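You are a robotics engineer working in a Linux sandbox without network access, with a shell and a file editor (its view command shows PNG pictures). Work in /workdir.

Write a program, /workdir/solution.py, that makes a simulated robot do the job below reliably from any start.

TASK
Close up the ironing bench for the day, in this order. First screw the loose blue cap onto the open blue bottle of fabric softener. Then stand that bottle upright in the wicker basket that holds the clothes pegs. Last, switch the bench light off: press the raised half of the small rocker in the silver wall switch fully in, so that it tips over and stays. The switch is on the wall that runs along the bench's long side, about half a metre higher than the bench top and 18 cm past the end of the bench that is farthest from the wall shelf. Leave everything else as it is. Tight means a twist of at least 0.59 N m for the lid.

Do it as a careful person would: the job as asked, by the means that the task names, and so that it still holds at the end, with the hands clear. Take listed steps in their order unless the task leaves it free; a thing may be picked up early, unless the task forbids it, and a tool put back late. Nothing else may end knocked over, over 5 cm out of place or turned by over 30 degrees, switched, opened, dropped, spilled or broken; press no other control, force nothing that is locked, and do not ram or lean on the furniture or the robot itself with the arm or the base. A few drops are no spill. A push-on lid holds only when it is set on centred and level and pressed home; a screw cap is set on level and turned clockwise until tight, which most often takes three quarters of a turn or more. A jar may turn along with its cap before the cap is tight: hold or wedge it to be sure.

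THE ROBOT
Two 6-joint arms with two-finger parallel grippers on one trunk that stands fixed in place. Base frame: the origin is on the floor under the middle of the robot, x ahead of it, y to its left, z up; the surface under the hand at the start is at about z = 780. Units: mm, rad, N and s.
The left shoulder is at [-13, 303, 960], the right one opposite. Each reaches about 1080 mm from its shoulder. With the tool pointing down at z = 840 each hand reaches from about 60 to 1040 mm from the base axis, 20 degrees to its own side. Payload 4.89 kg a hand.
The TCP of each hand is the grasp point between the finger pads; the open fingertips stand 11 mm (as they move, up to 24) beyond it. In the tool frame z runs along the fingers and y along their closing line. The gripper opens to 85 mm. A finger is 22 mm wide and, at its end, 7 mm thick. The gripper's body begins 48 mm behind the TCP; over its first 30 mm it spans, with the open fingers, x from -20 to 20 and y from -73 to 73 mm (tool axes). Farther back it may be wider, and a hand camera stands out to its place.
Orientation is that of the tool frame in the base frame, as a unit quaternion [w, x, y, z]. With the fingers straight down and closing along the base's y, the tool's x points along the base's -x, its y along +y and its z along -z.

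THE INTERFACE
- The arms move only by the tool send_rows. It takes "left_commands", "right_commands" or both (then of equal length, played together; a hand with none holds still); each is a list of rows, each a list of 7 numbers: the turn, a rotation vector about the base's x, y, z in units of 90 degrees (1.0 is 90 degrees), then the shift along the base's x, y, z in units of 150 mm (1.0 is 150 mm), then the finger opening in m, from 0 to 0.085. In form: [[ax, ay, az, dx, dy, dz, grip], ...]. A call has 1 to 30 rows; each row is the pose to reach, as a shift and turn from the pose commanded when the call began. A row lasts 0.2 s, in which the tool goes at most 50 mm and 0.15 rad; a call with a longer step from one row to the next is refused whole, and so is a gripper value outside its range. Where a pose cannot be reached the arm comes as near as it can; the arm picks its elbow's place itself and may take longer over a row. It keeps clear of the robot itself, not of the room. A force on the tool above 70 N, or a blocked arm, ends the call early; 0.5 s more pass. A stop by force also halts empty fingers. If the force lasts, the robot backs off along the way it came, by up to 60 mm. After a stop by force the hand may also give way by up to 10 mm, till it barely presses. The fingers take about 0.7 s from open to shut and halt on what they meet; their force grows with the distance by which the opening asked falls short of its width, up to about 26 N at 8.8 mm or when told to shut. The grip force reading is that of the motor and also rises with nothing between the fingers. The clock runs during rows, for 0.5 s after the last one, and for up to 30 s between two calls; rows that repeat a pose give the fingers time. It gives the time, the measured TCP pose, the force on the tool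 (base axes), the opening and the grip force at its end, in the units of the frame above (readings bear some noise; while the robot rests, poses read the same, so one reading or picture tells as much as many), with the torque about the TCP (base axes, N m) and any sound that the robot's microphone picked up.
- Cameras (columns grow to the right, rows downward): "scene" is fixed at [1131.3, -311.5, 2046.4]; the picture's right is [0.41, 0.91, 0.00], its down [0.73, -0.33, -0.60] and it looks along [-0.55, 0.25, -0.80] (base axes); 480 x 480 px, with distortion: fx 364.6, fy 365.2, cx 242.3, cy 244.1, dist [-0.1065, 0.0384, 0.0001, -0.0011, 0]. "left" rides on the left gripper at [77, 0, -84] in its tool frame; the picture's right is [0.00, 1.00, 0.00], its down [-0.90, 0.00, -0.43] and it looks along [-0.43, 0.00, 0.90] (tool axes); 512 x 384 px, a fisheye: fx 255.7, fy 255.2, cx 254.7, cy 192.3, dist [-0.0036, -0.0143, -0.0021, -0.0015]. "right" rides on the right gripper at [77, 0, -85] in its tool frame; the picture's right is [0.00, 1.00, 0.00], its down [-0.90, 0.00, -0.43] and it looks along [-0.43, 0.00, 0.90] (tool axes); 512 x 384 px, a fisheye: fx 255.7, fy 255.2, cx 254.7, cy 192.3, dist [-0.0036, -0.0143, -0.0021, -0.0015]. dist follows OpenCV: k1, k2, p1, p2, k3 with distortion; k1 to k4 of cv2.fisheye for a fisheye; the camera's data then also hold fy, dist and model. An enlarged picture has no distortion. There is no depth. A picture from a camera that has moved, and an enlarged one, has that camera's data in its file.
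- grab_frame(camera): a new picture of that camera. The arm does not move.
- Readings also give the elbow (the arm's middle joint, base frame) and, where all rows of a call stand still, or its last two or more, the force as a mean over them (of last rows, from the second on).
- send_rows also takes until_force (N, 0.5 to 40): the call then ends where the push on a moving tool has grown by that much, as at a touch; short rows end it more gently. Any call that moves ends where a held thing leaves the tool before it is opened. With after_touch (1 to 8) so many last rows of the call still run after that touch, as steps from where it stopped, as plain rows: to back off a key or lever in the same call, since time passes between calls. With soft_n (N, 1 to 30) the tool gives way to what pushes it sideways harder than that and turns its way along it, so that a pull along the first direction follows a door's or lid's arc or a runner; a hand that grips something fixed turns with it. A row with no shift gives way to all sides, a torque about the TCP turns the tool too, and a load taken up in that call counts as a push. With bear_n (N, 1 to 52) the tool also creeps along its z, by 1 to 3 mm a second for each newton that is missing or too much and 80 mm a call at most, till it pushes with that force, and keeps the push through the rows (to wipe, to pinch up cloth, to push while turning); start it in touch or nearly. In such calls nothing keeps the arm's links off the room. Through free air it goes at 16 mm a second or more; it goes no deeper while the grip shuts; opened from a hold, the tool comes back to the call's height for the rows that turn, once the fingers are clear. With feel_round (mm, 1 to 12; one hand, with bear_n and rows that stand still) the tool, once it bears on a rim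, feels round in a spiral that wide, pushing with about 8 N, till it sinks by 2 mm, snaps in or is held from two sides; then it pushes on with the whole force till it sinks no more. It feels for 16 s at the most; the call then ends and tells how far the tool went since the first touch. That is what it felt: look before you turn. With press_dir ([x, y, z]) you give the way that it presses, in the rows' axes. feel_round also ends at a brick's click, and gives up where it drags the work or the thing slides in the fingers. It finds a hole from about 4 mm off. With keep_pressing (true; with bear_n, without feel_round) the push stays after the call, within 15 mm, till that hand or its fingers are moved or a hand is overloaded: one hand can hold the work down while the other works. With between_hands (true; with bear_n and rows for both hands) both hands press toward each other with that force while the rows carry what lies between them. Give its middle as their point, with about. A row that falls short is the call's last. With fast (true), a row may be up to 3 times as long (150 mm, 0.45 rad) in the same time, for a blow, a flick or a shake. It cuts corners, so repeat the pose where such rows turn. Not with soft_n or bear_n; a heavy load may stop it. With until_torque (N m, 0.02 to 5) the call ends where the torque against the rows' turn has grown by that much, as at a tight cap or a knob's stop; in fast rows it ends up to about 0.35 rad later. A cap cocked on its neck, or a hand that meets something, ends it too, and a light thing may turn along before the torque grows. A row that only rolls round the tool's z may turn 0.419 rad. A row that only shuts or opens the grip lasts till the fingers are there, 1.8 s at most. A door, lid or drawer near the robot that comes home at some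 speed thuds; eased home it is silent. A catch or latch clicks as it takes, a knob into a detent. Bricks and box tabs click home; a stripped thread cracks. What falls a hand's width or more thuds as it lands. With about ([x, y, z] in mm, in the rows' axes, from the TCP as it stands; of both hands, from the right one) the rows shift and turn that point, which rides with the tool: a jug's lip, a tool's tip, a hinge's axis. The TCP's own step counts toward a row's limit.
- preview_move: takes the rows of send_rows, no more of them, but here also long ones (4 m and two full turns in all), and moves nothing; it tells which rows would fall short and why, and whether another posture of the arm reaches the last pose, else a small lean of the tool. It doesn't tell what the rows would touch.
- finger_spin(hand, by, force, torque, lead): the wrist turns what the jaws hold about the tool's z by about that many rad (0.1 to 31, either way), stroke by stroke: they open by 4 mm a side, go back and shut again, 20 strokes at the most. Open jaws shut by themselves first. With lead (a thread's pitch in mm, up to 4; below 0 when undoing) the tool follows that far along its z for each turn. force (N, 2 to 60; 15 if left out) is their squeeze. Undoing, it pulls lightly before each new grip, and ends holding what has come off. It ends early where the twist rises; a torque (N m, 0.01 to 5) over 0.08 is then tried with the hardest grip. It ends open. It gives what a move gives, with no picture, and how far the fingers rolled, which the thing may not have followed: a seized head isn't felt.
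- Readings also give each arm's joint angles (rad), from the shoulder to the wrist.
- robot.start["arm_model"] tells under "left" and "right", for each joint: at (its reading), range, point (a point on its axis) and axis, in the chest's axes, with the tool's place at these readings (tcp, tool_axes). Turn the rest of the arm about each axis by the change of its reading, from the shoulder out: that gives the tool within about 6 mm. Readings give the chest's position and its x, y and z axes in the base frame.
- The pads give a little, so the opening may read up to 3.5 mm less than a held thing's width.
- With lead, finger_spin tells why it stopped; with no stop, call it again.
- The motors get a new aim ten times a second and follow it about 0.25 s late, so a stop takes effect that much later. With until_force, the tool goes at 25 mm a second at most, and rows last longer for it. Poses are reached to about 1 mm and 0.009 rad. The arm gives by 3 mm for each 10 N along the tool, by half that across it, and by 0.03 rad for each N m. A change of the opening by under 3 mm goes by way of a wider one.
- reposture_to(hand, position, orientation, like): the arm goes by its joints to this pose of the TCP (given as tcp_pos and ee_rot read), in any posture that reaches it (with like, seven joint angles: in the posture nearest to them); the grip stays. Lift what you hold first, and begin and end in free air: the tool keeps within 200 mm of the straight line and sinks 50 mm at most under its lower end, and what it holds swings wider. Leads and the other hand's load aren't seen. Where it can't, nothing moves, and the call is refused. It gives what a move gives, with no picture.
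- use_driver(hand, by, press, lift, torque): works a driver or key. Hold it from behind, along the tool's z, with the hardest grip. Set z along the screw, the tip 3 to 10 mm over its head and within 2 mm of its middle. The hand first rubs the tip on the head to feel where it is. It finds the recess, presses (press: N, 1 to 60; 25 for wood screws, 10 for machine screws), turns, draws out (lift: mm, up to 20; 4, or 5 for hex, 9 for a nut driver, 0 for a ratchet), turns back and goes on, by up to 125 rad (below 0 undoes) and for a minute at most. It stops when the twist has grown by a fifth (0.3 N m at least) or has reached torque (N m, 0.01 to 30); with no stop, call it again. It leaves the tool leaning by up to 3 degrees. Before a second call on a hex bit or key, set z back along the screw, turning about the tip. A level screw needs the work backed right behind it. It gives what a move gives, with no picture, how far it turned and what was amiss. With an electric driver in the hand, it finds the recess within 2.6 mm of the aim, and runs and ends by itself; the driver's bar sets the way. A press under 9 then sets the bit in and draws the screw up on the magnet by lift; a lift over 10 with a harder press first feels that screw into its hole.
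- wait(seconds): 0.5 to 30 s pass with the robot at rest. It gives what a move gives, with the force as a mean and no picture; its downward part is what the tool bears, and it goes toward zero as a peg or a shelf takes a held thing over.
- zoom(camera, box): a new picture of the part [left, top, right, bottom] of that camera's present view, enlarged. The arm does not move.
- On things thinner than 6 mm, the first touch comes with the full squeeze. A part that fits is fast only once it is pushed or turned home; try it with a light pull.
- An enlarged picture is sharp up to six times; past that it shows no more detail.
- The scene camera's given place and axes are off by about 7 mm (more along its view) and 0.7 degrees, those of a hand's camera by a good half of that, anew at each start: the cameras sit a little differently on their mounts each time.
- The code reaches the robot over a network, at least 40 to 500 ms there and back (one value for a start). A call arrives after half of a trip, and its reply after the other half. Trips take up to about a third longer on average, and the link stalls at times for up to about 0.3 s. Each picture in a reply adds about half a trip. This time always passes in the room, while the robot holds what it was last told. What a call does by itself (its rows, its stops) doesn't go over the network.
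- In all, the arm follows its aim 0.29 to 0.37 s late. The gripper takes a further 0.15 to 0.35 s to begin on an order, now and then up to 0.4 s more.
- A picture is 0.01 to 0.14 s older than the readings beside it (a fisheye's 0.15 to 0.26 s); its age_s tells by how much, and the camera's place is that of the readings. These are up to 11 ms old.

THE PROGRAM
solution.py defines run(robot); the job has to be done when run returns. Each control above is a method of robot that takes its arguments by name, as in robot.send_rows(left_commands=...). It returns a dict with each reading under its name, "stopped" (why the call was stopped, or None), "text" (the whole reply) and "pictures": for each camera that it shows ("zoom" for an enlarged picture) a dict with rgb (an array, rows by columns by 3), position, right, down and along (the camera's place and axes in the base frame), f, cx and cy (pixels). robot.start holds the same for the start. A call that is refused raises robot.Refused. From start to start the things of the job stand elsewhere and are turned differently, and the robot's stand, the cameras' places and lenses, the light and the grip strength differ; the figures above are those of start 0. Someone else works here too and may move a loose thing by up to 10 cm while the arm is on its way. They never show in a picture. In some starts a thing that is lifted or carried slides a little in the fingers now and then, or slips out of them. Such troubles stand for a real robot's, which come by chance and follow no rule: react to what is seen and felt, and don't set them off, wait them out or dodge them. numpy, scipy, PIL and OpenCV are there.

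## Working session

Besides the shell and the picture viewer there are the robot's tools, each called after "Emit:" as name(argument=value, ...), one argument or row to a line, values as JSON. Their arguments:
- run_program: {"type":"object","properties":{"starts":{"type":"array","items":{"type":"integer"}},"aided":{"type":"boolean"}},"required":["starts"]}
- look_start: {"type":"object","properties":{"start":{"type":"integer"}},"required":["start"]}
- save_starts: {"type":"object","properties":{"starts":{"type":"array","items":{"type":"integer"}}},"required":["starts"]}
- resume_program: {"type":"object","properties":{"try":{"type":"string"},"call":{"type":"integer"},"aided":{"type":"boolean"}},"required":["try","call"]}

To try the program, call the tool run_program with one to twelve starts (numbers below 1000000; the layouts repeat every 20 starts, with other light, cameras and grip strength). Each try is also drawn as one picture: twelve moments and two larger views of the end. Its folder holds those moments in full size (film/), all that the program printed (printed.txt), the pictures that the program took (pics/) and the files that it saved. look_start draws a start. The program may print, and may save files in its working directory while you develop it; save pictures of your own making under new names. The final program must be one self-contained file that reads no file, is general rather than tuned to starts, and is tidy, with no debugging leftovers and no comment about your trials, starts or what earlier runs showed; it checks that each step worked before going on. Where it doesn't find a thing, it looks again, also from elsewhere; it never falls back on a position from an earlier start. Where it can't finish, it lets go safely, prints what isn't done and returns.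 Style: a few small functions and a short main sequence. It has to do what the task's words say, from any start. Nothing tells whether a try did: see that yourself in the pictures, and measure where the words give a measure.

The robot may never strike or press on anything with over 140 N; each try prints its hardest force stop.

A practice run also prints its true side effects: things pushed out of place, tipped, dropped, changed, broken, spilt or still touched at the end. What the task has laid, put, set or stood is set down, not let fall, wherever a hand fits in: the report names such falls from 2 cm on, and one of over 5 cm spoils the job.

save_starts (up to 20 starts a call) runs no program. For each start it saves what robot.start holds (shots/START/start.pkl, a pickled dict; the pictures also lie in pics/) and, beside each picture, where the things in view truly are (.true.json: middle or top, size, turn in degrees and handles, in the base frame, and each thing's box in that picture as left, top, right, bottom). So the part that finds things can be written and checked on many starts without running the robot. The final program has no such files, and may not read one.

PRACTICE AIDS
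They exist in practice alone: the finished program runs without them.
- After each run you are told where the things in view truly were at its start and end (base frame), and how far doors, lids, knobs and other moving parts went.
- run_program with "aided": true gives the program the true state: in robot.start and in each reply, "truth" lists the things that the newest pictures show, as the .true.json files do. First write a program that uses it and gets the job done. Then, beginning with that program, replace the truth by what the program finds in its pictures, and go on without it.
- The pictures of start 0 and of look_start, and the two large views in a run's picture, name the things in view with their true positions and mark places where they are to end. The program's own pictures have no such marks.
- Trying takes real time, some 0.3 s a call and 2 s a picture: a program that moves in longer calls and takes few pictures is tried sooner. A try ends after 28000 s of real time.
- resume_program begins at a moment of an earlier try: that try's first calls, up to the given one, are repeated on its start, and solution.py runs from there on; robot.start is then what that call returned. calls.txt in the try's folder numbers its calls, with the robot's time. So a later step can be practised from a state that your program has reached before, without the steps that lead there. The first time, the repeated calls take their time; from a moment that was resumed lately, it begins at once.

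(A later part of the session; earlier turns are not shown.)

```bash
cd /workdir && ls && wc -l src/*.py && cat src/a_see.py
```

```text
build.sh
dev
pics
runs
shots
solution.py
src
start0
v
  279 src/a_see.py
  248 src/b_move.py
  332 src/c_job.py
  859 total
"""Close up the ironing bench: cap the softener, stand it in the basket, switch the light off.

Lengths are in mm and angles in degrees, in the base frame.
A thing's place is [x, y, z of its foot, yaw].
A tool pose is [x, y, z, heading, tilt, yaw]: the fingers lean from straight down by tilt
toward heading, and yaw is the hand's unwrapped turn about the vertical.
"""
from itertools import product

import cv2
import numpy as np
from scipy.spatial.distance import cdist
from scipy.spatial.transform import Rotation

UP = np.array([0., 0., 1.])

# The bench, measured along the wall from the switch and out from the switch's face.
WOOD_Z, PAD_Z, SWITCH_Z = 780, 787, 1320
BENCH_END, PAD_END = 180, 195
WALL, PAD_BACK, PAD_FRONT, BENCH_FRONT = -12, 22, 532, 800

# Shapes, as sections of (height, half length, half width, squareness).
BOTTLE = [(0, 53, 30, 2.6), (8, 56, 33, 2.6), (53, 56, 33, 2.6), (93, 50, 30, 2.6),
          (140, 56, 32, 2.6), (167, 56, 33, 2.5), (196, 39, 26, 2.7), (215, 26, 26, 2),
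          (230, 22, 22, 2), (240, 22, 22, 2)]
CAPPED = BOTTLE[:-1] + [(231, 25, 25, 2), (267, 24, 24, 2)]
CAP = [(0, 25, 25, 2), (35, 24.5, 24.5, 2)]
BASKET = [(0, 112, 77, 9), (84, 130, 95, 9)]
NECK_TOP, CAP_SEAT, PEG_TOP = 263, 234, 18      # heights over the foot of bottle and basket

# The hand in tool axes and the robot's mast, as balls of (x, y, z, radius).
HAND = np.array([(0, 0, -90, 42), (0, 0, -140, 42), (0, 0, -190, 48), (0, 0, -250, 62),
                 (77, 0, -90, 34), (0, 54, -58, 21), (0, -54, -58, 21)], float)
MAST = np.array([(-60, 0, z, 35) for z in range(830, 1500, 60)] + [(-60, 0, 1550, 115)], float)
FINGERTIP = np.array([(x, y, 24) for x in (-11, 11) for y in (-7, 7)], float)

TIGHT, AIMED_TWIST = .59, .82                   # N m


class Trouble(Exception):
    """A step did not go as it should."""


# ---------------------------------------------------------------- geometry

def level(angle):
    """The horizontal unit vector at this angle."""
    angle = np.radians(angle)
    return np.stack([np.cos(angle), np.sin(angle), np.zeros_like(angle)], -1)


def bearing(vector):
    return np.degrees(np.arctan2(vector[..., 1], vector[..., 0]))


def wrap(angle, period=360):
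    return (angle + period / 2) % period - period / 2


def dot(a, b):
    return np.sum(a * b, -1)


def apart(a, b):
    """The horizontal distance between two points."""
    return np.linalg.norm(a[..., :2] - b[..., :2], axis=-1)


def rings(shape, place, count=36):
    """The sections of a shape that stands at a place, as rings of points."""
    z, length, width, power = np.array(shape, float).T[..., None]
    x, y, _ = level(np.arange(count) * 360 / count).T
    scale = (abs(x) ** power + abs(y) ** power) ** (-1 / power)
    local = np.stack(np.broadcast_arrays(length * x * scale, width * y * scale, z), -1)
    return place[:3] + local @ [level(place[3]), level(place[3] + 90), UP]


class Bench:
    """The bench's frame: along the wall from the switch, out from the wall, and up."""

    def __init__(self, origin, angle):
        self.origin, self.angle = origin, angle
        self.axes = np.array([level(angle), level(angle - 90), UP])

    def point(self, along, out, z):
        return self.origin + np.stack(np.broadcast_arrays(along, out, z), -1) @ self.axes

    def local(self, points):
        return np.moveaxis((points[..., :3] - self.origin) @ self.axes.T, -1, 0)

    def height(self, point):
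        return PAD_Z if self.local(point)[1] < PAD_FRONT else WOOD_Z


# ---------------------------------------------------------------- pictures

def project(picture, points):
    """The pixels at which points show."""
    axes = np.array([picture['right'], picture['down'], picture['along']])
    seen = (points - picture['position']) @ axes.T
    radius = np.hypot(seen[..., 0], seen[..., 1]) + 1e-9
    angle = np.arctan2(radius, seen[..., 2])
    k = picture.get('dist', np.zeros(4))
    if picture.get('model') == 'fisheye':
        off = np.minimum(angle, 1.4)
    else:
        off, k = np.tan(np.minimum(angle, 1.4)), k[:2]
    off = off * np.polyval([*k[::-1], 1], off ** 2)
    focal = [picture['f'], picture.get('fy', picture['f'])]
    return seen[..., :2] * (off / radius)[..., None] * focal + [picture['cx'], picture['cy']]


def sample(picture, image, grid):
    """An image's values at a grid of points."""
    pixels = project(picture, grid).astype(np.float32)
    return cv2.remap(image, pixels, None, cv2.INTER_LINEAR)


def pixels_per_mm(picture, point):
    return picture['f'] / np.linalg.norm(point[:3] - picture['position'])


def blur(image, sigma):
    return cv2.GaussianBlur(image.astype(np.float32), (0, 0), max(sigma, .4))


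def colours(picture):
    return cv2.split(blur(picture['rgb'], .7))


def warmth(picture):
    red, _, blue = colours(picture)
    return (red - blue) / (red + blue + 20)


def blueness(picture, scale):
    """1 on deep blue plastic, 0 elsewhere."""
    red, green, blue = colours(picture)
    lead = np.minimum(blue - red, 1.5 * (blue - green) - np.maximum(green - red, 0))
    return np.clip(lead / (blue + 15) * 8 - .3, 0, 1)


def relief(picture, scale, fine=.3, coarse=2.):
    """How much lighter each pixel is than its surroundings."""
    light = np.log(picture['rgb'].mean(-1) + 10)
    return blur(light, fine * scale) - blur(light, max(coarse * scale, 1.2))


def wickerness(picture, scale):
    """1 on brown, finely patterned surfaces, 0 elsewhere."""
    pattern = np.minimum(abs(relief(picture, scale, .7, 2.5)), .06)
    return (np.clip(blur(pattern, 3 * scale) * 50 - .9, 0, 1)
            * np.clip(blur(warmth(picture), 2 * scale) * 12 - .8, 0, 1))


def silhouette(picture, sections):
    """The mask of a solid that is given as a stack of rings."""
    mask = np.zeros(picture['rgb'].shape[:2], np.uint8)
    pixels = np.round(project(picture, sections) * 16).astype(np.int32)
    for lower in range(max(len(pixels) - 1, 1)):
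        hull = cv2.convexHull(pixels[lower:lower + 2].reshape(-1, 2))
        cv2.fillConvexPoly(mask, hull, 1, shift=4)
    return mask


def covered(image, mask):
    return cv2.mean(image, mask)[0] * cv2.countNonZero(mask)


def climb(score, start, steps, halvings=6):
    """The best score near a start and its state, by a pattern search."""
    state = np.array(start, float)
    best = score(state)
    moves = [sign * move for move in np.diag(steps) if move.any() for sign in (1, -1)]
    for size in .5 ** np.arange(halvings):
        for _ in range(12):
            before = best
            for move in moves:
                value = score(state + size * move)
                if value > best:
                    best, state = value, state + size * move
            if best == before:
                break
    return best, state


def best_of(results):
    return max(results, key=lambda result: result[0])


def find_bench(pictures):
    """The frame in which the cream pad and the bare wood beside it fit the pictures best."""
    pads, woods = [], []
    for picture in pictures:
        red, green, blue = colours(picture)
        cream = (2 * green - red - blue) / (red + green + blue + 60)
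        pads.append(np.clip((cream - np.median(cream[green > 50])) * 80, 0, 1) * (green > 50))
        woods.append(np.clip(warmth(picture), 0, .4) * (red < 2 * green))

    def match(angle, cell):
        along, out = np.meshgrid(np.arange(60, 760, cell), np.arange(-60, 900, cell))
        pad = (along > PAD_END) & (out > PAD_BACK) & (out < PAD_FRONT)
        wood = (along > BENCH_END) & (out > PAD_FRONT) & (out < BENCH_FRONT)
        frame, span = Bench(np.array([650., 0, 0]), angle), np.arange(-950., 950, cell)
        grid, scores = frame.point(*np.meshgrid(span, span), PAD_Z), 0
        for images, area in (pads, pad), (woods, wood):
            plan = sum(sample(picture, image, grid) for picture, image in zip(pictures, images))
            edges = area - blur(area, 4)
            scores += cv2.matchTemplate(plan, edges, cv2.TM_CCORR) / abs(edges).sum()
        _, score, _, (column, row) = cv2.minMaxLoc(scores / len(pictures))
        return score, Bench(frame.point(span[column] - 60, span[row] + 60, 0), angle)

    rough = best_of(match(angle, 16) for angle in range(-180, 180, 4))[1].angle
    return best_of(match(angle, 4) for angle in rough + np.arange(-3, 3.1, .5))


def likely_place(picture, bench, shape, evidence, hidden):
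    """The spot on the bench where a picture shows most of a thing's colour."""
    grid = bench.point(*np.meshgrid(np.arange(BENCH_END, 950, 6), np.arange(40, BENCH_FRONT, 6)), PAD_Z)
    image = evidence(picture, pixels_per_mm(picture, grid.mean((0, 1))))
    for sections in hidden:
        image[cv2.dilate(silhouette(picture, sections), np.ones((9, 9))) > 0] = 0
    heights = np.linspace(.15, .95, 6) * shape[-1][0]
    votes = blur(sum(sample(picture, image, grid + z * UP) for z in heights), shape[0][2] / 9)
    point = grid.reshape(-1, 3)[votes.argmax()]
    return np.array([*point[:2], bench.height(point), 0])


def match_shape(picture, shape, evidence, guess, hidden=()):
    """How well a shape's outline matches the picture, up to 1, and the place that fits best."""
    scale = pixels_per_mm(picture, guess)
    image = evidence(picture, scale) - .3
    for sections in hidden:
        image[silhouette(picture, sections) > 0] = 0

    def score(place):
        return covered(image, silhouette(picture, rings(shape, place)))

    turn = 0 if shape[0][1] == shape[0][2] else 16
    yaws = (0, 45, 90, 135) if turn else (0,)
    place = best_of(climb(score, [*guess[:3], yaw], [10, 10, 0, turn], 3) for yaw in yaws)[1]
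    place = climb(score, place, [2, 2, 0, turn / 4], 4)[1]
    mask = silhouette(picture, rings(shape, place))
    border = cv2.dilate(mask, np.ones((3, 3)), iterations=int(8 * scale) + 1) - mask
    return cv2.mean(image, mask)[0] - cv2.mean(image, border)[0], place


def match_mouth(picture, bottle):
    """The bottle's place, refined by the edge of its mouth as seen from above."""
    light = np.log(colours(picture)[2] + 10)

    def score(place):
        inner, outer = sample(picture, light, rings([(240, r, r, 2) for r in (21, 22.6)], place, 90))
        return np.tanh(4 * (outer - inner)).mean()

    places = [bottle + [x, y, 0, 0] for x, y in product(np.arange(-6, 6.1, .75), repeat=2)]
    return climb(score, max(places, key=score), [.4, .4, 0, 0], 3)


def match_switch(pictures, bench):
    """The rocker's middle, its raised half (1 upper, -1 lower) and how well that matches."""
    guess = np.array([0., 0, SWITCH_Z])
    scales = [pixels_per_mm(picture, bench.point(*guess)) for picture in pictures]
    images = [relief(picture, scale, coarse=2.5) / scale ** 2 for picture, scale in zip(pictures, scales)]
    side, end = np.array([-1, 1, 1, -1]), np.array([-1, -1, 1, 1])

    def score(state, raised=0):
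        along, out, z = state
        plate = [bench.point(along + 42.5 * side, out - depth, z + 42.5 * end) for depth in (10, 5)]
        rocker = [bench.point(along + 21.5 * side, out + rise, z + 27.5 * end)
                  for rise in (-5, 1.2 + 3.3 * raised * end)]
        return sum(covered(image, silhouette(picture, np.array(part)))
                   for picture, image in zip(pictures, images) for part in (plate, rocker)) / len(images)

    shifts = product(range(-24, 25, 6), (-10, 0, 10), range(-72, 73, 6))
    starts = sorted((guess + shift for shift in shifts), key=score)[-4:]
    quality, state, raised = best_of((*climb(lambda s: score(s, half), start, [3, 3, 3]), half)
                                     for start in starts for half in (1, -1))
    return bench.point(*state), raised, quality
```

```bash
cd /workdir && cat src/b_move.py
```

```text
# ---------------------------------------------------------------- arms

def pose(point, heading, tilt=0, roll=0):
    return np.array([*point[:3], heading, tilt, heading + roll], float)


def attitude(poses):
    heading, tilt, yaw = poses[..., 3], poses[..., 4], poses[..., 5]
    return Rotation.from_euler('ZYZ', np.stack([heading, 180 - tilt, heading - yaw], -1), degrees=True)


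def shifted(start, shift=(0, 0, 0), turn=0):
    return start + [*shift, 0, 0, turn]


def backed(start, distance):
    """The pose drawn back along the fingers."""
    return shifted(start, attitude(start).apply([0, 0, -distance]))


def line(corners, step=40, turn=7.5):
    """Poses in short steps from the first of these poses through the others."""
    poses = []
    for start, end in zip(np.array(corners[:-1]), np.array(corners[1:])):
        if min(start[4], end[4]) < 3:
            start[3] = end[3] = max(start, end, key=lambda corner: corner[4])[3]
        way = end - start
        swing = way[3] * 2 * np.sin(np.radians(max(start[4], end[4])) / 2)
        count = int(max(np.linalg.norm(way[:3]) / step, (np.hypot(swing, way[4]) + abs(way[5])) / turn))
        poses.extend(np.linspace(start, end, count + 2)[1:])
    return np.array(poses)


def gap(balls, others):
    balls = balls.reshape(-1, 4)
    return (cdist(balls[:, :3], others[:, :3]) - balls[:, 3:] - others[:, 3]).min()


class Arm:
    """One arm: its readings, what it can reach clear of the room, and its moves."""

    UPPER, FORE, OFFSET, WRIST, TOOL = 425, 392, 134, 100, 242

    def __init__(self, cell, side):
        self.cell, self.side, self.sign = cell, side, 1 if side == 'left' else -1
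        self.base = np.add(cell.reply['arm_model'][side]['point'][0], cell.reply['chest position'])
        self.home = self.aim = self.measured()
        self.opening = 85
        self.camera_error = np.zeros(3)

    def read(self, name):
        return np.array(self.cell.reply[f'{self.side}_{name}'])

    def measured(self):
        turn = Rotation.from_quat(np.roll(self.read('ee_rot'), -1))
        fingers, joints = turn.apply(UP), np.degrees(self.read('joint angles'))
        unrolled = pose(self.read('tcp_pos'), bearing(fingers), np.degrees(np.arccos(min(1, -fingers[2]))))
        yaw = unrolled[5] - (attitude(unrolled).inv() * turn).as_rotvec(degrees=True)[2]
        near = self.sign * (joints[6] - joints[0])
        return np.array([*unrolled[:5], near + wrap(yaw - near)])

    def facing(self, point):
        """The heading of the arm's plane when its wrist is over a point."""
        skew = np.arcsin(np.minimum(self.OFFSET / apart(point, self.base), 1))
        return bearing(point[..., :3] - self.base) + self.sign * np.degrees(skew)

    def posture(self, poses):
        """Whether all joints stay well inside their limits, and balls that cover arm and hand."""
        axes = attitude(poses).as_matrix()
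        fingers = axes[..., 2]
        wrist = poses[:, :3] - self.TOOL * fingers
        ahead, left = level(self.facing(wrist)), level(self.facing(wrist) + 90)
        link = np.cross(fingers, left)
        link /= np.linalg.norm(link, axis=-1, keepdims=True)
        knuckle = wrist - self.WRIST * link
        end = knuckle + self.sign * self.OFFSET * left
        span = np.linalg.norm(end - self.base, axis=-1)
        bend = np.arccos(np.clip((span ** 2 - self.UPPER ** 2 - self.FORE ** 2)
                                 / (2 * self.UPPER * self.FORE), -1, 1))
        lean = (np.arctan2(dot(end - self.base, ahead), end[:, 2] - self.base[2])
                - np.arcsin(self.FORE * np.sin(bend) / span))
        elbow = self.base + self.UPPER * (np.sin(lean)[:, None] * ahead + np.cos(lean)[:, None] * UP)
        pitch = lean + bend + np.arctan2(link[:, 2], dot(link, ahead))
        roll = np.degrees(np.arccos(np.clip(-dot(link, axes[..., 0]), -1, 1)))
        outward = self.sign * dot(fingers, left)
        easy = ((bend > .4) & (bend < 2.5) & (pitch > -.6) & (pitch < 3.7) & (roll < 166)
                & (outward < .72) & (outward > -.85) & (apart(wrist, self.base) > 230)
                & (abs(poses[:, 5] - self.facing(wrist)) < 200))
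        joints = np.concatenate([np.linspace(self.base + 0 * elbow, elbow, 6) - self.sign * self.OFFSET * left,
                                 np.linspace(elbow, end, 7), [knuckle]]).swapaxes(0, 1)
        hand = np.vstack([HAND] + [[(0, side * (self.opening / 2 + 4), 5, 14),
                                    (0, side * (self.opening / 2 + 16), -27, 19)] for side in (1, -1)])
        centres = np.hstack([joints, poses[:, None, :3] + hand[:, :3] @ axes.swapaxes(1, 2)])
        radii = np.broadcast_to([70] * 7 + [50] * 5 + [60] * 2 + [*hand[:, 3]], centres.shape[:2])
        return easy.all(), np.dstack([centres, radii])

    def fits(self, corners, obstacles):
        """Whether the arm can follow these poses, clear of wall, bench and obstacles."""
        easy, balls = self.posture(line([corners[0], *corners], 25, 10))
        if not easy:
            return False
        _, out, z = self.cell.bench.local(balls) - balls[..., 3]
        return (np.all(out > np.where(z < 940, PAD_BACK + 20, WALL + 4)) and z.min() > WOOD_Z
                and out[:, :-4].min() > WALL + 20 and z[:, :-4].min() > PAD_Z + 15
                and gap(balls, obstacles) > 0)

    def rows(self, poses):
        turns = (attitude(poses) * attitude(self.aim).inv()).as_rotvec(degrees=True) / 90
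        rows = np.c_[turns, (poses[:, :3] - self.aim[:3]) / 150, np.full(len(poses), self.opening / 1000)]
        return {f'{self.side}_commands': rows.tolist()}

    def send(self, poses, **limits):
        """Play poses as rows. True if one of the given limits ended them."""
        for first in range(0, len(poses), 30):
            part = np.array(poses[first:first + 30])
            reply = self.cell.reply = self.cell.robot.send_rows(**self.rows(part), **limits)
            self.aim = self.measured() if reply['stopped'] or 'bear_n' in limits else part[-1]
            if 'out of reach' in reply['text'] or reply['stopped'] and not limits:
                raise Trouble(reply['stopped'] or f'the {self.side} arm fell short')
            if reply['stopped']:
                return True
        return False

    def move(self, *corners, step=40, **limits):
        return self.send([*line([self.aim, *corners], step), corners[-1]], **limits)

    def settle(self, goal):
        """Move to a pose close by, and take out the arm's small error there."""
        self.move(goal, step=15)
        for _ in range(2):
            error = goal[:3] - self.read('tcp_pos')
            if np.linalg.norm(error[:2]) > .6:
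                self.move(shifted(self.aim, .8 * error))
        self.aim = goal

    def grip(self, opening):
        """Open or shut the fingers, and give the width at which they halt."""
        self.opening = opening
        self.send([self.aim] * 4)
        return self.read('grip_width')

    def travel(self, goal, step=40, without=()):
        """Go to a pose through free air, by the first of a few ways that is clear."""
        start, end = (shifted(p, UP * max(0, 1140 - p[2])) for p in (self.aim, goal))
        out, obstacles = backed(self.aim, 100), self.cell.obstacles(self, without)
        for via in ([], [start], [end], [start, end], [out], [out, end], [self.home],
                    [start, self.home, end], [out, self.home], [out, self.home, end]):
            poses = line([self.aim, *via, goal], 50, 20)
            if self.fits(poses, obstacles):
                spread = poses[np.unique(np.linspace(0, len(poses) - 1, 30).astype(int))]
                if 'would fall short' not in self.cell.robot.preview_move(**self.rows(spread))['text']:
                    return self.move(*via, goal, step=step)
        raise Trouble(f'the {self.side} arm finds no clear way')

    def camera(self):
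        """The hand camera's data at the present pose."""
        start, now = self.cell.robot.start['pictures'][self.side], self.measured()
        turn = attitude(now) * attitude(self.home).inv()
        moved = {key: turn.apply(start[key]) for key in ('right', 'down', 'along')}
        return {**start, **moved, 'position': now[:3] + turn.apply(start['position'] - self.home[:3])}

    def close_up(self, points):
        picture = self.cell.zoom(self.side, self.camera(), points)
        return {**picture, 'position': picture['position'] - attitude(self.aim).apply(self.camera_error)}


# ---------------------------------------------------------------- the cell and its things

class Thing:
    def __init__(self, name, shape, evidence, grip_height=None):
        self.name, self.shape, self.evidence, self.grip_height = name, shape, evidence, grip_height
        self.place = None

    def outline(self, place):
        """The widest section of the thing at a place."""
        return rings([max(self.shape, key=lambda section: section[1])], place, 72)[0, :, :2]

    def surround(self, place, margin):
        """Points round the thing at a place, however it is turned."""
        radius = max(np.hypot(s[1], s[2]) if s[3] > 4 else s[1] for s in self.shape) + margin
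        return rings([(z, radius, radius, 2) for z in (0, self.shape[-1][0])], place, 8)

    def balls(self, place):
        points = rings(self.shape, place, 360 // len(self.shape) // 3).reshape(-1, 3)
        return np.c_[points, np.full(len(points), 12)]


class Cell:
    """The robot, the bench and the latest known places of the things on it."""

    def __init__(self, robot):
        self.robot, self.reply, self.bench = robot, robot.start, None
        self.arms = Arm(self, 'left'), Arm(self, 'right')
        self.bottle = Thing('bottle', BOTTLE, blueness, 251)
        self.cap = Thing('cap', CAP, blueness, 29)
        self.basket = Thing('basket', BASKET, wickerness)

    def nearest_first(self, point):
        return sorted(self.arms, key=lambda arm: apart(arm.base, point))

    def others(self, *things):
        return [thing for thing in (self.bottle, self.cap, self.basket)
                if thing not in things and thing.place is not None]

    def obstacles(self, arm, without=(), other_pose=None):
        """Balls over the mast, the other arm and the things."""
        other = self.arms[arm is self.arms[0]]
        balls = other.posture(np.array([other.aim if other_pose is None else other_pose]))[1][0]
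        return np.vstack([np.vstack([MAST, balls]) + [0, 0, 0, 20]]
                         + [thing.balls(thing.place) for thing in self.others(*without)])

    def room_for(self, thing, place):
        """The distance from a thing at a place to the nearest other thing."""
        return min(cdist(thing.outline(place), other.outline(other.place)).min()
                   for other in self.others(thing))

    def zoom(self, name, camera, points):
        pixels, size = project(camera, points.reshape(-1, 3)), np.array(camera['rgb'].shape[1::-1])
        low = np.clip(pixels.min(0), 0, size - 48).astype(int)
        high = np.clip(pixels.max(0), low + 48, size).astype(int)
        return self.robot.zoom(camera=name, box=[*low.tolist(), *high.tolist()])['pictures']['zoom']

    def hidden(self, thing):
        return [rings(other.shape, other.place) for other in self.others(thing) if other is self.bottle]

    def spot(self, thing, picture, guess):
        """Update a thing's place from an enlarged picture. False if it does not show there."""
        quality, place = match_shape(picture, thing.shape, thing.evidence, guess, self.hidden(thing))
        if quality > .4:
            thing.place = place
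        return quality > .4

    def find(self, thing):
        """Search the bench with each camera in turn, then with each hand held over the bench."""
        for name, arm in [('scene', None), ('right', None), ('left', None)] + [(a.side, a) for a in self.arms]:
            if arm and arm.opening:
                heading = bearing(self.bench.point(550, 450, 0) - arm.base)
                arm.travel(pose(arm.base + 560 * level(heading) + 300 * UP, heading))
            picture = self.robot.grab_frame(camera=name)['pictures'][name]
            guess = likely_place(picture, self.bench, thing.shape, thing.evidence, self.hidden(thing))
            found = self.spot(thing, self.zoom(name, picture, thing.surround(guess, 60)), guess)
            if arm and arm.opening:
                arm.travel(arm.home)
            if found:
                return
        raise Trouble(f'the {thing.name} is not to be seen')
```

```bash
cd /workdir && cat src/c_job.py
```

```text
# ---------------------------------------------------------------- picking up and setting down

def viewpoint(grasp):
    """Where the hand looks before a grasp: with fingers down, the camera is straight over the thing."""
    return shifted(backed(grasp, 85), attitude(grasp).apply([0 if grasp[4] else -77, 0, 0]))


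def grasps(arm, thing, place, obstacles, tilts, rolls=(0, 30, -30, 60, -60, 90, -90)):
    """The poses from which the hand can look at a thing and take it by its round top."""
    for tilt, roll in product(tilts, rolls):
        grasp = pose(place[:3] + thing.grip_height * UP, arm.facing(place) + roll / (2 if tilt else 1), tilt)
        if arm.fits([viewpoint(grasp), backed(grasp, 60), grasp], obstacles):
            yield grasp


def carry_route(arm, thing, goals):
    """Poses that take a thing to the first goal within reach: low over the bench, high over a rim."""
    cell, place = arm.cell, thing.place
    obstacles = cell.obstacles(arm, [thing])
    options = list(grasps(arm, thing, place, obstacles, (0, 15, 30, 45, 60, 70)))
    for goal in goals if options else ():
        way = np.array([*(goal - place)[:2], 0, goal[3] - place[3], 0, goal[3] - place[3]])
        tight = min(20, cell.room_for(thing, place) - 2)
        blocked = [part for part in np.linspace(0, 1, 41)
                   if cell.room_for(thing, place + part * (goal - place)) < max(tight, 6)]
        into_basket = goal[2] > PAD_Z
        if blocked and not into_basket:
            continue
        rise = max(blocked[0] - .05, 0) if blocked else 0
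        stages = [(0, 20), (rise, 20), (rise, 118), (1, 118)] if into_basket else [(0, 20), (1, 20)]
        for grasp in options:
            route = [grasp] + [shifted(grasp + part * way, (PAD_Z + height - place[2]) * UP)
                               for part, height in stages + [(1, goal[2] - PAD_Z)]]
            if arm.fits(route + [backed(route[-1], 85)], obstacles):
                return route, goal
    raise Trouble(f'there is no way to move the {thing.name}')


def look_from_near(arm, thing, plan_grasp):
    """Bring the hand camera to a thing, following it if it has been moved."""
    for _ in range(5):
        before, grasp = thing.place, plan_grasp()
        arm.travel(viewpoint(grasp))
        if not arm.cell.spot(thing, arm.close_up(thing.surround(before, 45)), before):
            arm.cell.find(thing)
        elif apart(thing.place, before) < 15:
            return
    raise Trouble(f'the hand camera does not find the {thing.name}')


def take(arm, thing, grasp):
    arm.travel(backed(grasp, 60), without=[thing])
    if arm.move(grasp, until_force=6):
        raise Trouble(f'the fingers met something on the way to the {thing.name}')
    arm.settle(grasp)
    if not 39 < arm.grip(0) < 54:
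        raise Trouble(f'the fingers missed the {thing.name}')


def carry(arm, thing, goals):
    """Take a thing to the first reachable place that goals() gives, and set it down there."""
    look_from_near(arm, thing, lambda: carry_route(arm, thing, goals())[0][0])
    (grasp, *way, end), goal = carry_route(arm, thing, goals())
    take(arm, thing, grasp)
    arm.move(*way, step=15)
    touched = arm.move(shifted(end, -12 * UP), step=3, until_force=4)
    if not touched or arm.aim[2] > end[2] + 30:
        raise Trouble(f'the {thing.name} did not come to stand where it should')
    arm.grip(85)
    thing.place = goal
    arm.move(backed(end, 85), step=20)


# ---------------------------------------------------------------- the cap

def free_spots(cell, thing):
    """Level spots on the bench for a thing, the nearest first."""
    edge = max(section[1] for section in thing.shape) + 18
    outs = [*range(PAD_FRONT - edge, 200, -30), *range(PAD_FRONT + edge, BENCH_FRONT - 2 * edge, 30)]
    points = [cell.bench.point(along, out, PAD_Z if out < PAD_FRONT else WOOD_Z)
              for along, out in product(range(PAD_END + edge + 15, 760, 30), outs)]
    return sorted(points, key=lambda point: apart(point, thing.place))


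def over_neck(capper, place, roll):
    """The pose that holds the cap just over the neck of a bottle at a place."""
    return pose(place[:3] + (NECK_TOP + capper.cell.cap.grip_height + 22) * UP, capper.facing(place), 0, roll)


def neck_view(capper, place, roll):
    return viewpoint(pose(place[:3] + 245 * UP, capper.facing(place), 0, roll))


def holding_pose(capper, holder, place):
    """A pose that holds a bottle's flat sides and leaves the other hand room to work, or None."""
    cell = capper.cell
    heading = bearing(place[:3] - holder.base)
    heading += wrap(place[3] - heading, 180)
    work = [neck_view(capper, place, 90), over_neck(capper, place, 160),
            over_neck(capper, place, -160), neck_view(capper, place, -90)]
    for tilt in (60, 68, 50):
        hold = backed(pose(place[:3] + 146 * UP, heading, tilt), 30)
        if (holder.posture(np.array([hold]))[0]
                and holder.fits([backed(hold, 130), hold], cell.obstacles(holder, [cell.bottle], work[0]))
                and capper.fits(work, cell.obstacles(capper, [cell.bottle], hold))):
            return hold
    return None


def work_places(capper, holder):
    """Places for the bottle where both hands can work on it with some room to spare."""
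    cell, yaw = capper.cell, capper.cell.bottle.place[3]
    for point in free_spots(cell, cell.bottle):
        heading = bearing(point - holder.base)
        for turn in sorted(wrap(heading + np.array([-24, -12, 0, 12, 24]) - yaw, 180), key=abs):
            place = np.array([*point, yaw + turn])
            farther = place + [*30 * level(heading), 0] + [*20 * level(capper.facing(point)), 0]
            if (apart(place, cell.cap.place) > 190 and cell.room_for(cell.bottle, place) > 35
                    and all(holding_pose(capper, holder, p) is not None for p in (farther, place))):
                yield place


def sight_neck(capper, roll):
    """Look straight down into the bottle, and update its place from its mouth."""
    bottle = capper.cell.bottle
    capper.travel(neck_view(capper, bottle.place, roll))
    picture = capper.close_up(rings([(165, 78, 78, 2)], bottle.place))
    if not capper.cell.spot(bottle, picture, bottle.place):
        raise Trouble('the bottle is not where it stood')
    quality, bottle.place = match_mouth(picture, bottle.place)
    if quality < .2:
        raise Trouble("the bottle's mouth does not show")
    return bottle.place


def hold_bottle(capper, holder):
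    """Stand the bottle where both hands reach it, and hold it by its body."""
    cell, bottle = capper.cell, capper.cell.bottle
    if apart(bottle.place, cell.cap.place) < 190 or holding_pose(capper, holder, bottle.place) is None:
        carry(capper, bottle, lambda: work_places(capper, holder))
    # Views from opposite sides differ by twice the error of the camera's mounting.
    first, second = sight_neck(capper, -90), sight_neck(capper, 90)
    if apart(first, second) > 25:
        raise Trouble('the bottle has been moved')
    capper.camera_error += attitude(capper.aim).inv().apply((second - first)[:3] / 2)
    place = bottle.place = np.array([*(first + second)[:3] / 2, second[3]])
    hold = holding_pose(capper, holder, place)
    if hold is None:
        raise Trouble('the bottle cannot be held where it stands')
    holder.travel(backed(hold, 130))
    if apart(sight_neck(capper, 90), place) > 4 or holder.move(hold, until_force=5):
        raise Trouble('the bottle has been moved')
    holder.settle(hold)
    if not 56 < holder.grip(0) < 70:
        raise Trouble('the fingers missed the bottle')
    sight_neck(capper, 90)


def fetch_cap(capper):
    """Take the cap from straight above, after moving it nearer if that is needed."""
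    cell, cap = capper.cell, capper.cell.cap

    def upright_grasp(place):
        rolls = (90, 60, 30, 0, 120, -30, -60, -90, 150, -120)
        return next(grasps(capper, cap, place, cell.obstacles(capper, [cap]), [0], rolls), None)

    def nearer():
        return (np.array([*point, 0]) for point in free_spots(cell, cap) if all(
            upright_grasp(point + spare * level(capper.facing(point))) is not None for spare in (35, 0, -25)))

    def plan_grasp():
        if upright_grasp(cap.place) is None:
            carry(capper, cap, nearer)
        return upright_grasp(cap.place)

    look_from_near(capper, cap, plan_grasp)
    take(capper, cap, np.array([*cap.place[:3] + cap.grip_height * UP, *capper.aim[3:]]))


def seat_cap(capper):
    """Lower the held cap over the neck, feeling for it if the cap lands on the rim."""
    cell = capper.cell
    place, cell.cap.place = cell.bottle.place, None
    above, seated_z = over_neck(capper, place, 160), place[2] + CAP_SEAT + cell.cap.grip_height
    capper.move(backed(capper.aim, 60), step=20)
    capper.travel(above, step=30)
    capper.settle(above)
    capper.move(shifted(above, (seated_z - 8 - above[2]) * UP), until_force=3)
    if capper.aim[2] > seated_z + 12:
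        capper.send([capper.aim] * 3, bear_n=10, feel_round=6)
    if capper.aim[2] > seated_z + 12 or capper.read('grip_width') < 44:
        raise Trouble('the cap did not go over the neck')


def tighten(capper):
    """Run the cap down its thread, then twist in small steps until it is tight."""
    start = capper.aim[5]
    for _ in range(4):
        if capper.move(shifted(capper.aim, turn=start - 295 - capper.aim[5]), bear_n=5, until_torque=.3):
            break
        capper.grip(85)
        capper.move(shifted(capper.aim, turn=start - capper.aim[5]))
        capper.grip(0)
    twist = 0
    while twist < AIMED_TWIST and capper.aim[5] > start - 322:
        capper.send([shifted(capper.aim, turn=-1.5)] * 2)
        twist = max(twist, capper.read('wrist_torque')[2])
    if twist < TIGHT * 1.1:
        raise Trouble('the cap did not get tight')
    print(f'The cap is tight: {twist:.2f} N m.')


def screw_cap_on(cell):
    for thing in cell.bottle, cell.cap, cell.basket:
        cell.find(thing)
    capper, holder = cell.nearest_first(cell.cap.place)
    hold_bottle(capper, holder)
    fetch_cap(capper)
    seat_cap(capper)
    tighten(capper)
    cell.bottle.shape = CAPPED
    let_go(capper)
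    let_go(holder)


# ---------------------------------------------------------------- the basket

def sight_basket(arm):
    """Update the basket's place with the hand camera."""
    cell, basket = arm.cell, arm.cell.basket
    for _ in range(3):
        heading = bearing(basket.place[:3] - arm.base)
        reach = min(apart(basket.place, arm.base) - 40, 740)
        arm.travel(pose(arm.base + reach * level(heading) + 230 * UP, heading))
        if cell.spot(basket, arm.close_up(basket.surround(basket.place, 40)), basket.place):
            return
        cell.find(basket)
    raise Trouble('the hand camera does not find the basket')


def stand_in_basket(cell):
    """Stand the bottle on the layer of pegs in the middle of the basket, aslant so that many bear it."""
    bottle, basket = cell.bottle, cell.basket
    arm, other = cell.nearest_first(basket.place)
    other.travel(other.home)
    sight_basket(arm)

    def middle():
        yaws = bottle.place[3] + np.arange(-45, 46, 15)
        yaws = sorted(yaws, key=lambda yaw: abs(abs(wrap(yaw - basket.place[3], 180)) - 50))
        return [np.array([*basket.place[:3] + PEG_TOP * UP, yaw]) for yaw in yaws]

    carry(arm, bottle, middle)
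    goal = bottle.place
    if not cell.spot(bottle, arm.close_up(bottle.surround(goal, 45)), goal) or apart(bottle.place, goal) > 25:
        raise Trouble('the bottle does not stand upright in the basket')
    print('The bottle stands in the basket.')
    arm.travel(arm.home)


# ---------------------------------------------------------------- the switch

def pressing_pose(bench, point, heading, tilt):
    """The pose that puts the leading edge of the shut fingertips on a point of the wall."""
    corners = attitude(pose(point, heading, tilt)).apply(FINGERTIP)
    weights = np.exp(-corners @ bench.axes[1] / 2)
    return pose(point - np.average(corners, axis=0, weights=weights), heading, tilt)


def wall_poses(arm):
    """The heading and tilt that face the wall most squarely at the switch, and two views of it."""
    bench, obstacles = arm.cell.bench, arm.cell.obstacles(arm)
    switch, out = bench.point(0, 0, SWITCH_Z), bench.axes[1]
    leans = product(bearing(-out) + np.arange(-70, 71, 10), range(35, 71, 5))
    for lean in sorted(leans, key=lambda lean: attitude(pose(switch, *lean)).apply(UP) @ out):
        strokes = [pressing_pose(bench, switch + away * out + up * UP, *lean)
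                   for away, up in ((45, 60), (3, 60), (3, -40), (45, -40))]
        views = [[shifted(pose(switch, *lean), -attitude(strokes[0]).apply(
            [77, 0, -84] + distance * np.array([-.45, side, .8]))) for distance in (240, 280, 320)]
            for side in (-.38, .38)]
        if arm.fits(strokes, obstacles):
            views = [next((v for v in row if arm.fits([v, strokes[0]], obstacles)), None) for row in views]
            if all(view is not None for view in views):
                return lean, views
    raise Trouble('the switch is out of reach')


def sight_switch(arm, views):
    """The rocker's middle and its raised half, from two views."""
    bench, pictures = arm.cell.bench, []
    for view in views:
        arm.travel(view)
        pictures.append(arm.close_up(bench.point(*np.meshgrid([-75, 75], 0, SWITCH_Z + np.array([-95, 95])))))
    middle, raised, quality = match_switch(pictures, bench)
    if quality < 20:
        raise Trouble('the switch does not show')
    return middle, raised


def switch_light_off(cell):
    bench, out = cell.bench, cell.bench.axes[1]
    arm = cell.nearest_first(bench.origin)[0]
    arm.grip(0)
    lean, views = wall_poses(arm)
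    middle, raised = sight_switch(arm, views)
    for force in (10, 16, 22):
        touch = pressing_pose(bench, middle + raised * 18 * UP, *lean)
        arm.travel(shifted(touch, 35 * out))
        arm.move(shifted(touch, -14 * out), step=2.5, until_force=force)
        arm.move(shifted(touch, 35 * out), step=15)
        middle, now_raised = sight_switch(arm, views)
        if now_raised != raised:
            print('The light is switched off.')
            return arm.travel(arm.home)
    raise Trouble('the rocker did not tip over')


# ---------------------------------------------------------------- the job

def let_go(arm):
    """Open the hand and draw it back."""
    arm.grip(85)
    arm.move(backed(arm.aim, 130 if arm.aim[4] > 45 else 70), step=20)


def run(robot):
    cell = Cell(robot)
    _, cell.bench = find_bench(list(robot.start['pictures'].values()))
    for step in screw_cap_on, stand_in_basket, switch_light_off:
        step(cell)
```

```bash
cd /workdir && cat build.sh dev/log.py dev/edit.py dev/t5.py dev/lib.py dev/mont.py; ls dev tries 2>/dev/null | head -100
```

```text
#!/bin/bash
cd /workdir; cat src/a_see.py src/b_move.py src/c_job.py > dev/sol.py
if [ "$1" = final ]; then cp dev/sol.py solution.py; else cat dev/sol.py $1 dev/log.py > solution.py; fi


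# ---- development logging
import time as _time, traceback as _tb
np.set_printoptions(precision=1,suppress=True,linewidth=200)
class _Proxy:
    def __init__(s,r): s.r=r; s.start=r.start; s.Refused=r.Refused; s.n=0; s.truth={}
    def __getattr__(s,name):
        def call(**kw):
            r=getattr(s.r,name)(**kw); s.n+=1
            who='>'.join(f.name for f in _tb.extract_stack()[:-1] if f.filename==_tb.extract_stack()[-1].filename and f.name not in('run','send','<lambda>','<module>','screw_cap_on','wrapped','attempt'))
            if name=='send_rows':
                a='left' if 'left_commands' in kw else 'right'
                ex=[l[:150] for l in r['text'].split('\n') if not l.startswith(('left_','right_','chest','time','left joints','right joints'))]
                print(s.n,r['time'],who,a[0],r[a+'_tcp_pos'],'F',r[a+'_contact_force'],'T',r[a+'_wrist_torque'],'w',r[a+'_grip_width'],r[a+'_grasp_force'],'q6 %.0f'%np.degrees(r[a+'_joint angles'][6]),*ex)
            elif name=='preview_move':
                if 'short' in r['text']: print(s.n,who,'PREVIEW',r['text'])
            else: print(s.n,who,name,kw)
            for t in r.get('truth') or []:
                if t['name'] in('lid','fabric softener','wicker basket'):
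                    v=(t['centre'],t['yaw'],t['tilt'])
                    if s.truth.get(t['name'])!=v: print('      TRUE',t['name'],*v)
                    s.truth[t['name']]=v
            return r
        return call
def _log(name):
    f=globals()[name]
    def wrapped(*a,**k):
        t=_time.process_time(); r=f(*a,**k)
        print('      ',name,*[('%.2f'%x if isinstance(x,float) else x) for x in r],'%.1fs'%(_time.process_time()-t)); return r
    globals()[name]=wrapped
for _n in [n for n in list(globals()) if n.startswith('match_')]: _log(_n)
_run=run
def run(robot): _run(_Proxy(robot))
import re
def swap(f,start,new):
    """replace the top-level def/class beginning with `start`"""
    s=open(f).read(); i=s.index('\n'+start)+1
    m=re.search(r'\n\n\n(?=\S)',s[i:]); j=i+m.start() if m else len(s)-1
    open(f,'w').write(s[:i]+new.strip('\n')+s[j:])
def sub(f,a,b):
    s=open(f).read(); assert s.count(a)==1,(s.count(a),a); open(f,'w').write(s.replace(a,b))
import sys,time,types; sys.path[:0]=['/workdir/dev']
from lib import shot,load
from sol import *
np.set_printoptions(precision=0,suppress=True,linewidth=200)
def mk(s):
    d,T=shot(s); c=Cell(types.SimpleNamespace(start=d))
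    c.bench=Bench(np.array(T['rocker']['centre'])*[1,1,0],bearing(np.array(T['rocker']['axis'])))
    c.bottle.place=np.array([*T['softener']['centre'][:2],787,T['softener']['yaw']]); c.basket.place=np.array([*T['basket']['centre'][:2],787,T['basket']['yaw']])
    c.cap.place=np.array([*c.bench.point(720,596,780),0]); return c
if __name__=='__main__':
  for s in range(20):
    c=mk(s); cp,h=c.nearest_first(c.cap.place); t=time.time(); o=''
    try:
        if apart(c.bottle.place,c.cap.place)<190 or holding_pose(cp,h,c.bottle.place) is None:
            r,g=carry_route(cp,c.bottle,work_places(cp,h)); o+=f'stage {apart(g,c.bottle.place):.0f} turn {g[3]-c.bottle.place[3]:.0f} at {c.bench.local(g)[:2]} grasp {r[0][3:5]} '; c.bottle.place=g
        o+=f'hold {holding_pose(cp,h,c.bottle.place)[3:5]} {time.time()-t:.1f}s '
        c.cap.place=None
        r,g=carry_route(cp,c.bottle,[np.array([*c.basket.place[:3]+18*UP,c.bottle.place[3]+d]) for d in (0,15,-15)]); o+=f'basket {r[0][3:5]}'
        c.arms[0].opening=0
        if s in(0,6,7,10): o+=f' {wall_poses(c.arms[0])}'
    except Trouble as e: o+=' TROUBLE '+str(e)
    print(s,cp.side,o)
  P=[load(f'runs/009_start13/pics/{k}_zoom') for k in('082','087')]; t=time.time()
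  print(match_switch(P,mk(13).bench),time.time()-t)
import numpy as np, cv2, time, json
from scipy.spatial.transform import Rotation as Rot
np.set_printoptions(precision=2,suppress=True,linewidth=160)
UP=np.array([0,0,1.])
def axes(p): return np.array([p['right'],p['down'],p['along']],float)
def project(p,X):
    v=(np.asarray(X,float)-p['position'])@axes(p).T
    k=p.get('dist',np.zeros(5)); r=np.hypot(v[...,0],v[...,1])+1e-9
    if p.get('model')=='fisheye':
        t=np.arctan2(r,v[...,2]); s=t*(1+k[0]*t**2+k[1]*t**4+k[2]*t**6+k[3]*t**8)
    else:
        t=r/v[...,2]; s=t*(1+k[0]*t**2+k[1]*t**4)
    return v[...,:2]*(s/r)[...,None]*[p['f'],p.get('fy',p['f'])]+[p['cx'],p['cy']]
def rays(p,uv):
    q=(np.asarray(uv,float)-[p['cx'],p['cy']])/[p['f'],p.get('fy',p['f'])]
    s=np.linalg.norm(q,axis=-1)+1e-9; k=p.get('dist',np.zeros(5)); t=s
    fish=p.get('model')=='fisheye'
    for _ in range(10):
        t=s/(1+k[0]*t**2+k[1]*t**4+(k[2]*t**6+k[3]*t**8 if fish else 0))
    if not fish: t=np.arctan(t)
    return np.concatenate([q*(np.sin(t)/s)[...,None],np.cos(t)[...,None]],-1)@axes(p)
def on_z(p,uv,z):
    d=rays(p,uv); return p['position']+d*((z-p['position'][2])/d[...,2])[...,None]
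def load(f):
    f=f.replace('.png','')
    p={k:(np.array(v) if isinstance(v,list) else v) for k,v in json.load(open(f+'.json')).items()}
    p['rgb']=cv2.imread(f+'.png')[:,:,::-1].copy(); return p
def aim(az,tilt=0,roll=0):
    return Rot.from_euler('ZYZ',[az,180-tilt,roll],degrees=True)
class Arm:
    def __init__(s,robot,side,st):
        s.r=robot; s.side=side; s.st=st; s.grip=85. if st['last'][side+'_grasp_force']<3 else 0.
    def get(s,k): return np.array(s.st['last'][s.side+'_'+k])
    @property
    def pos(s): return s.get('tcp_pos')
    @property
    def rot(s): return Rot.from_quat(s.get('ee_rot'),scalar_first=True)
    def show(s,tag=''):
        r=s.st['last']
        ex=[l for l in r['text'].split('\n') if not l.startswith(('left_','right_','chest','time','left joints','right joints','stopped in'))]
        print(tag,r['time'],s.side,s.pos,'F',s.get('contact_force'),'T',s.get('wrist_torque'),'w',s.get('grip_width'),s.get('grasp_force'),'eul',s.rot.as_euler('ZYX',degrees=True),str(r['stopped'])[:75],ex)
    def rows(s,rows,**kw):
        r=s.r.send_rows(**{s.side+'_commands':[[float(x) for x in w] for w in rows]},**kw); s.st['last']=r; s.show(); return r
    def go(s,pos=None,rot=None,grip=None,step=40,hold=2,turn=None,astep=.14,**kw):
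        if grip is not None: s.grip=grip
        d=np.zeros(3) if pos is None else np.array(pos,float)-s.pos
        w=np.zeros(3) if rot is None else (rot*s.rot.inv()).as_rotvec()
        if turn is not None: w=np.array(turn,float)
        n=int(max(np.linalg.norm(d)/step,np.linalg.norm(w)/astep))+1
        ts=list(np.arange(1,n+1)/n)+[1]*hold; t0=0
        while ts:
            c,ts=ts[:30],ts[30:]
            r=s.rows([[*(w*(t-t0)/(np.pi/2)),*(d*(t-t0)/150),s.grip/1000] for t in c],**kw); t0=c[-1]
            if r['stopped']: break
        return r
    def cam(s):
        p=dict(s.st['cams'][s.side]); R=s.rot
        for k in('right','down','along'): p[k]=R.apply(p[k])
        p['position']=s.pos+R.apply(p['position']); return p
    def zoom(s,X,rad):
        return zoom(s.r,s.side,s.cam(),X,rad)
def zoom(robot,name,p,X,rad):
    u,v=project(p,X); h=p['f']*rad/np.linalg.norm(np.array(X)-p['position'])
    W,H=(480,480) if name=='scene' else (512,384)
    return robot.zoom(camera=name,box=[int(max(0,u-h)),int(max(0,v-h)),int(min(W,u+h)),int(min(H,v+h))])['pictures']['zoom']
def setup(robot):
    st={'last':robot.start,'cams':{}}
    A=[Arm(robot,n,st) for n in('left','right')]
    for a in A:
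        if a.side in robot.start['pictures']:
            p=dict(robot.start['pictures'][a.side]); R=a.rot.inv()
            for k in('right','down','along'): p[k]=R.apply(p[k])
            p['position']=R.apply(p['position']-a.pos)
        else: p=dict(position=np.array([77,0,-84.]),right=np.array([0,1.,0]),down=np.array([-.9026,0,-.4305]),along=np.array([-.4305,0,.9026]),f=255.7,fy=255.2,cx=255,cy=192,dist=np.array([-.0036,-.0143,-.0021,-.0015]),model='fisheye')
        st['cams'][a.side]=p
    return A
def truth(robot,cam='right'):
    for t in robot.grab_frame(camera=cam).get('truth',[]):
        if t['name'] in('lid','fabric softener'): print('   ',t['name'],t['centre'],t['yaw'],t['tilt'],t['foot_top_z'],{k:v for k,v in t.items() if k not in('name','centre','yaw','tilt','foot_top_z','size')})
def shot(s):
    import pickle
    d=pickle.load(open(f'/workdir/shots/{s}/start.pkl','rb')); T={}
    for c in ('scene','left','right'):
        for t in json.load(open(f'/workdir/shots/{s}/pics/000_{c}.true.json'))['things']: T[t['name'].split()[-1]]=t
    return d,T
import sys,cv2,numpy as np,os
out=sys.argv[1]; n=int(sys.argv[2]); fs=sys.argv[3:]
ims=[cv2.imread(f) for f in fs]
H=max(i.shape[0] for i in ims); W=max(i.shape[1] for i in ims)
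o=np.zeros(((len(ims)+n-1)//n*H,n*W,3),np.uint8)
for k,(i,f) in enumerate(zip(ims,fs)):
    i=i.copy(); cv2.putText(i,f.replace('runs/','').replace('pics/',''),(3,14),0,.45,(0,255,0),1)
    o[k//n*H:k//n*H+i.shape[0],k%n*W:k%n*W+i.shape[1]]=i
s=float(os.environ.get('S',1))
if s!=1: o=cv2.resize(o,None,fx=s,fy=s,interpolation=cv2.INTER_AREA if s<1 else cv2.INTER_CUBIC)
cv2.imwrite(out,o)
dev:
e1.py
e2.py
e3.py
e4.py
e5.py
e6.py
edit.py
lib.py
log.py
mont.py
ortho.py
pegs.py
sol.py
sum.py
sw.py
t1.py
t2.py
t3.py
t4.py
t5.py
```

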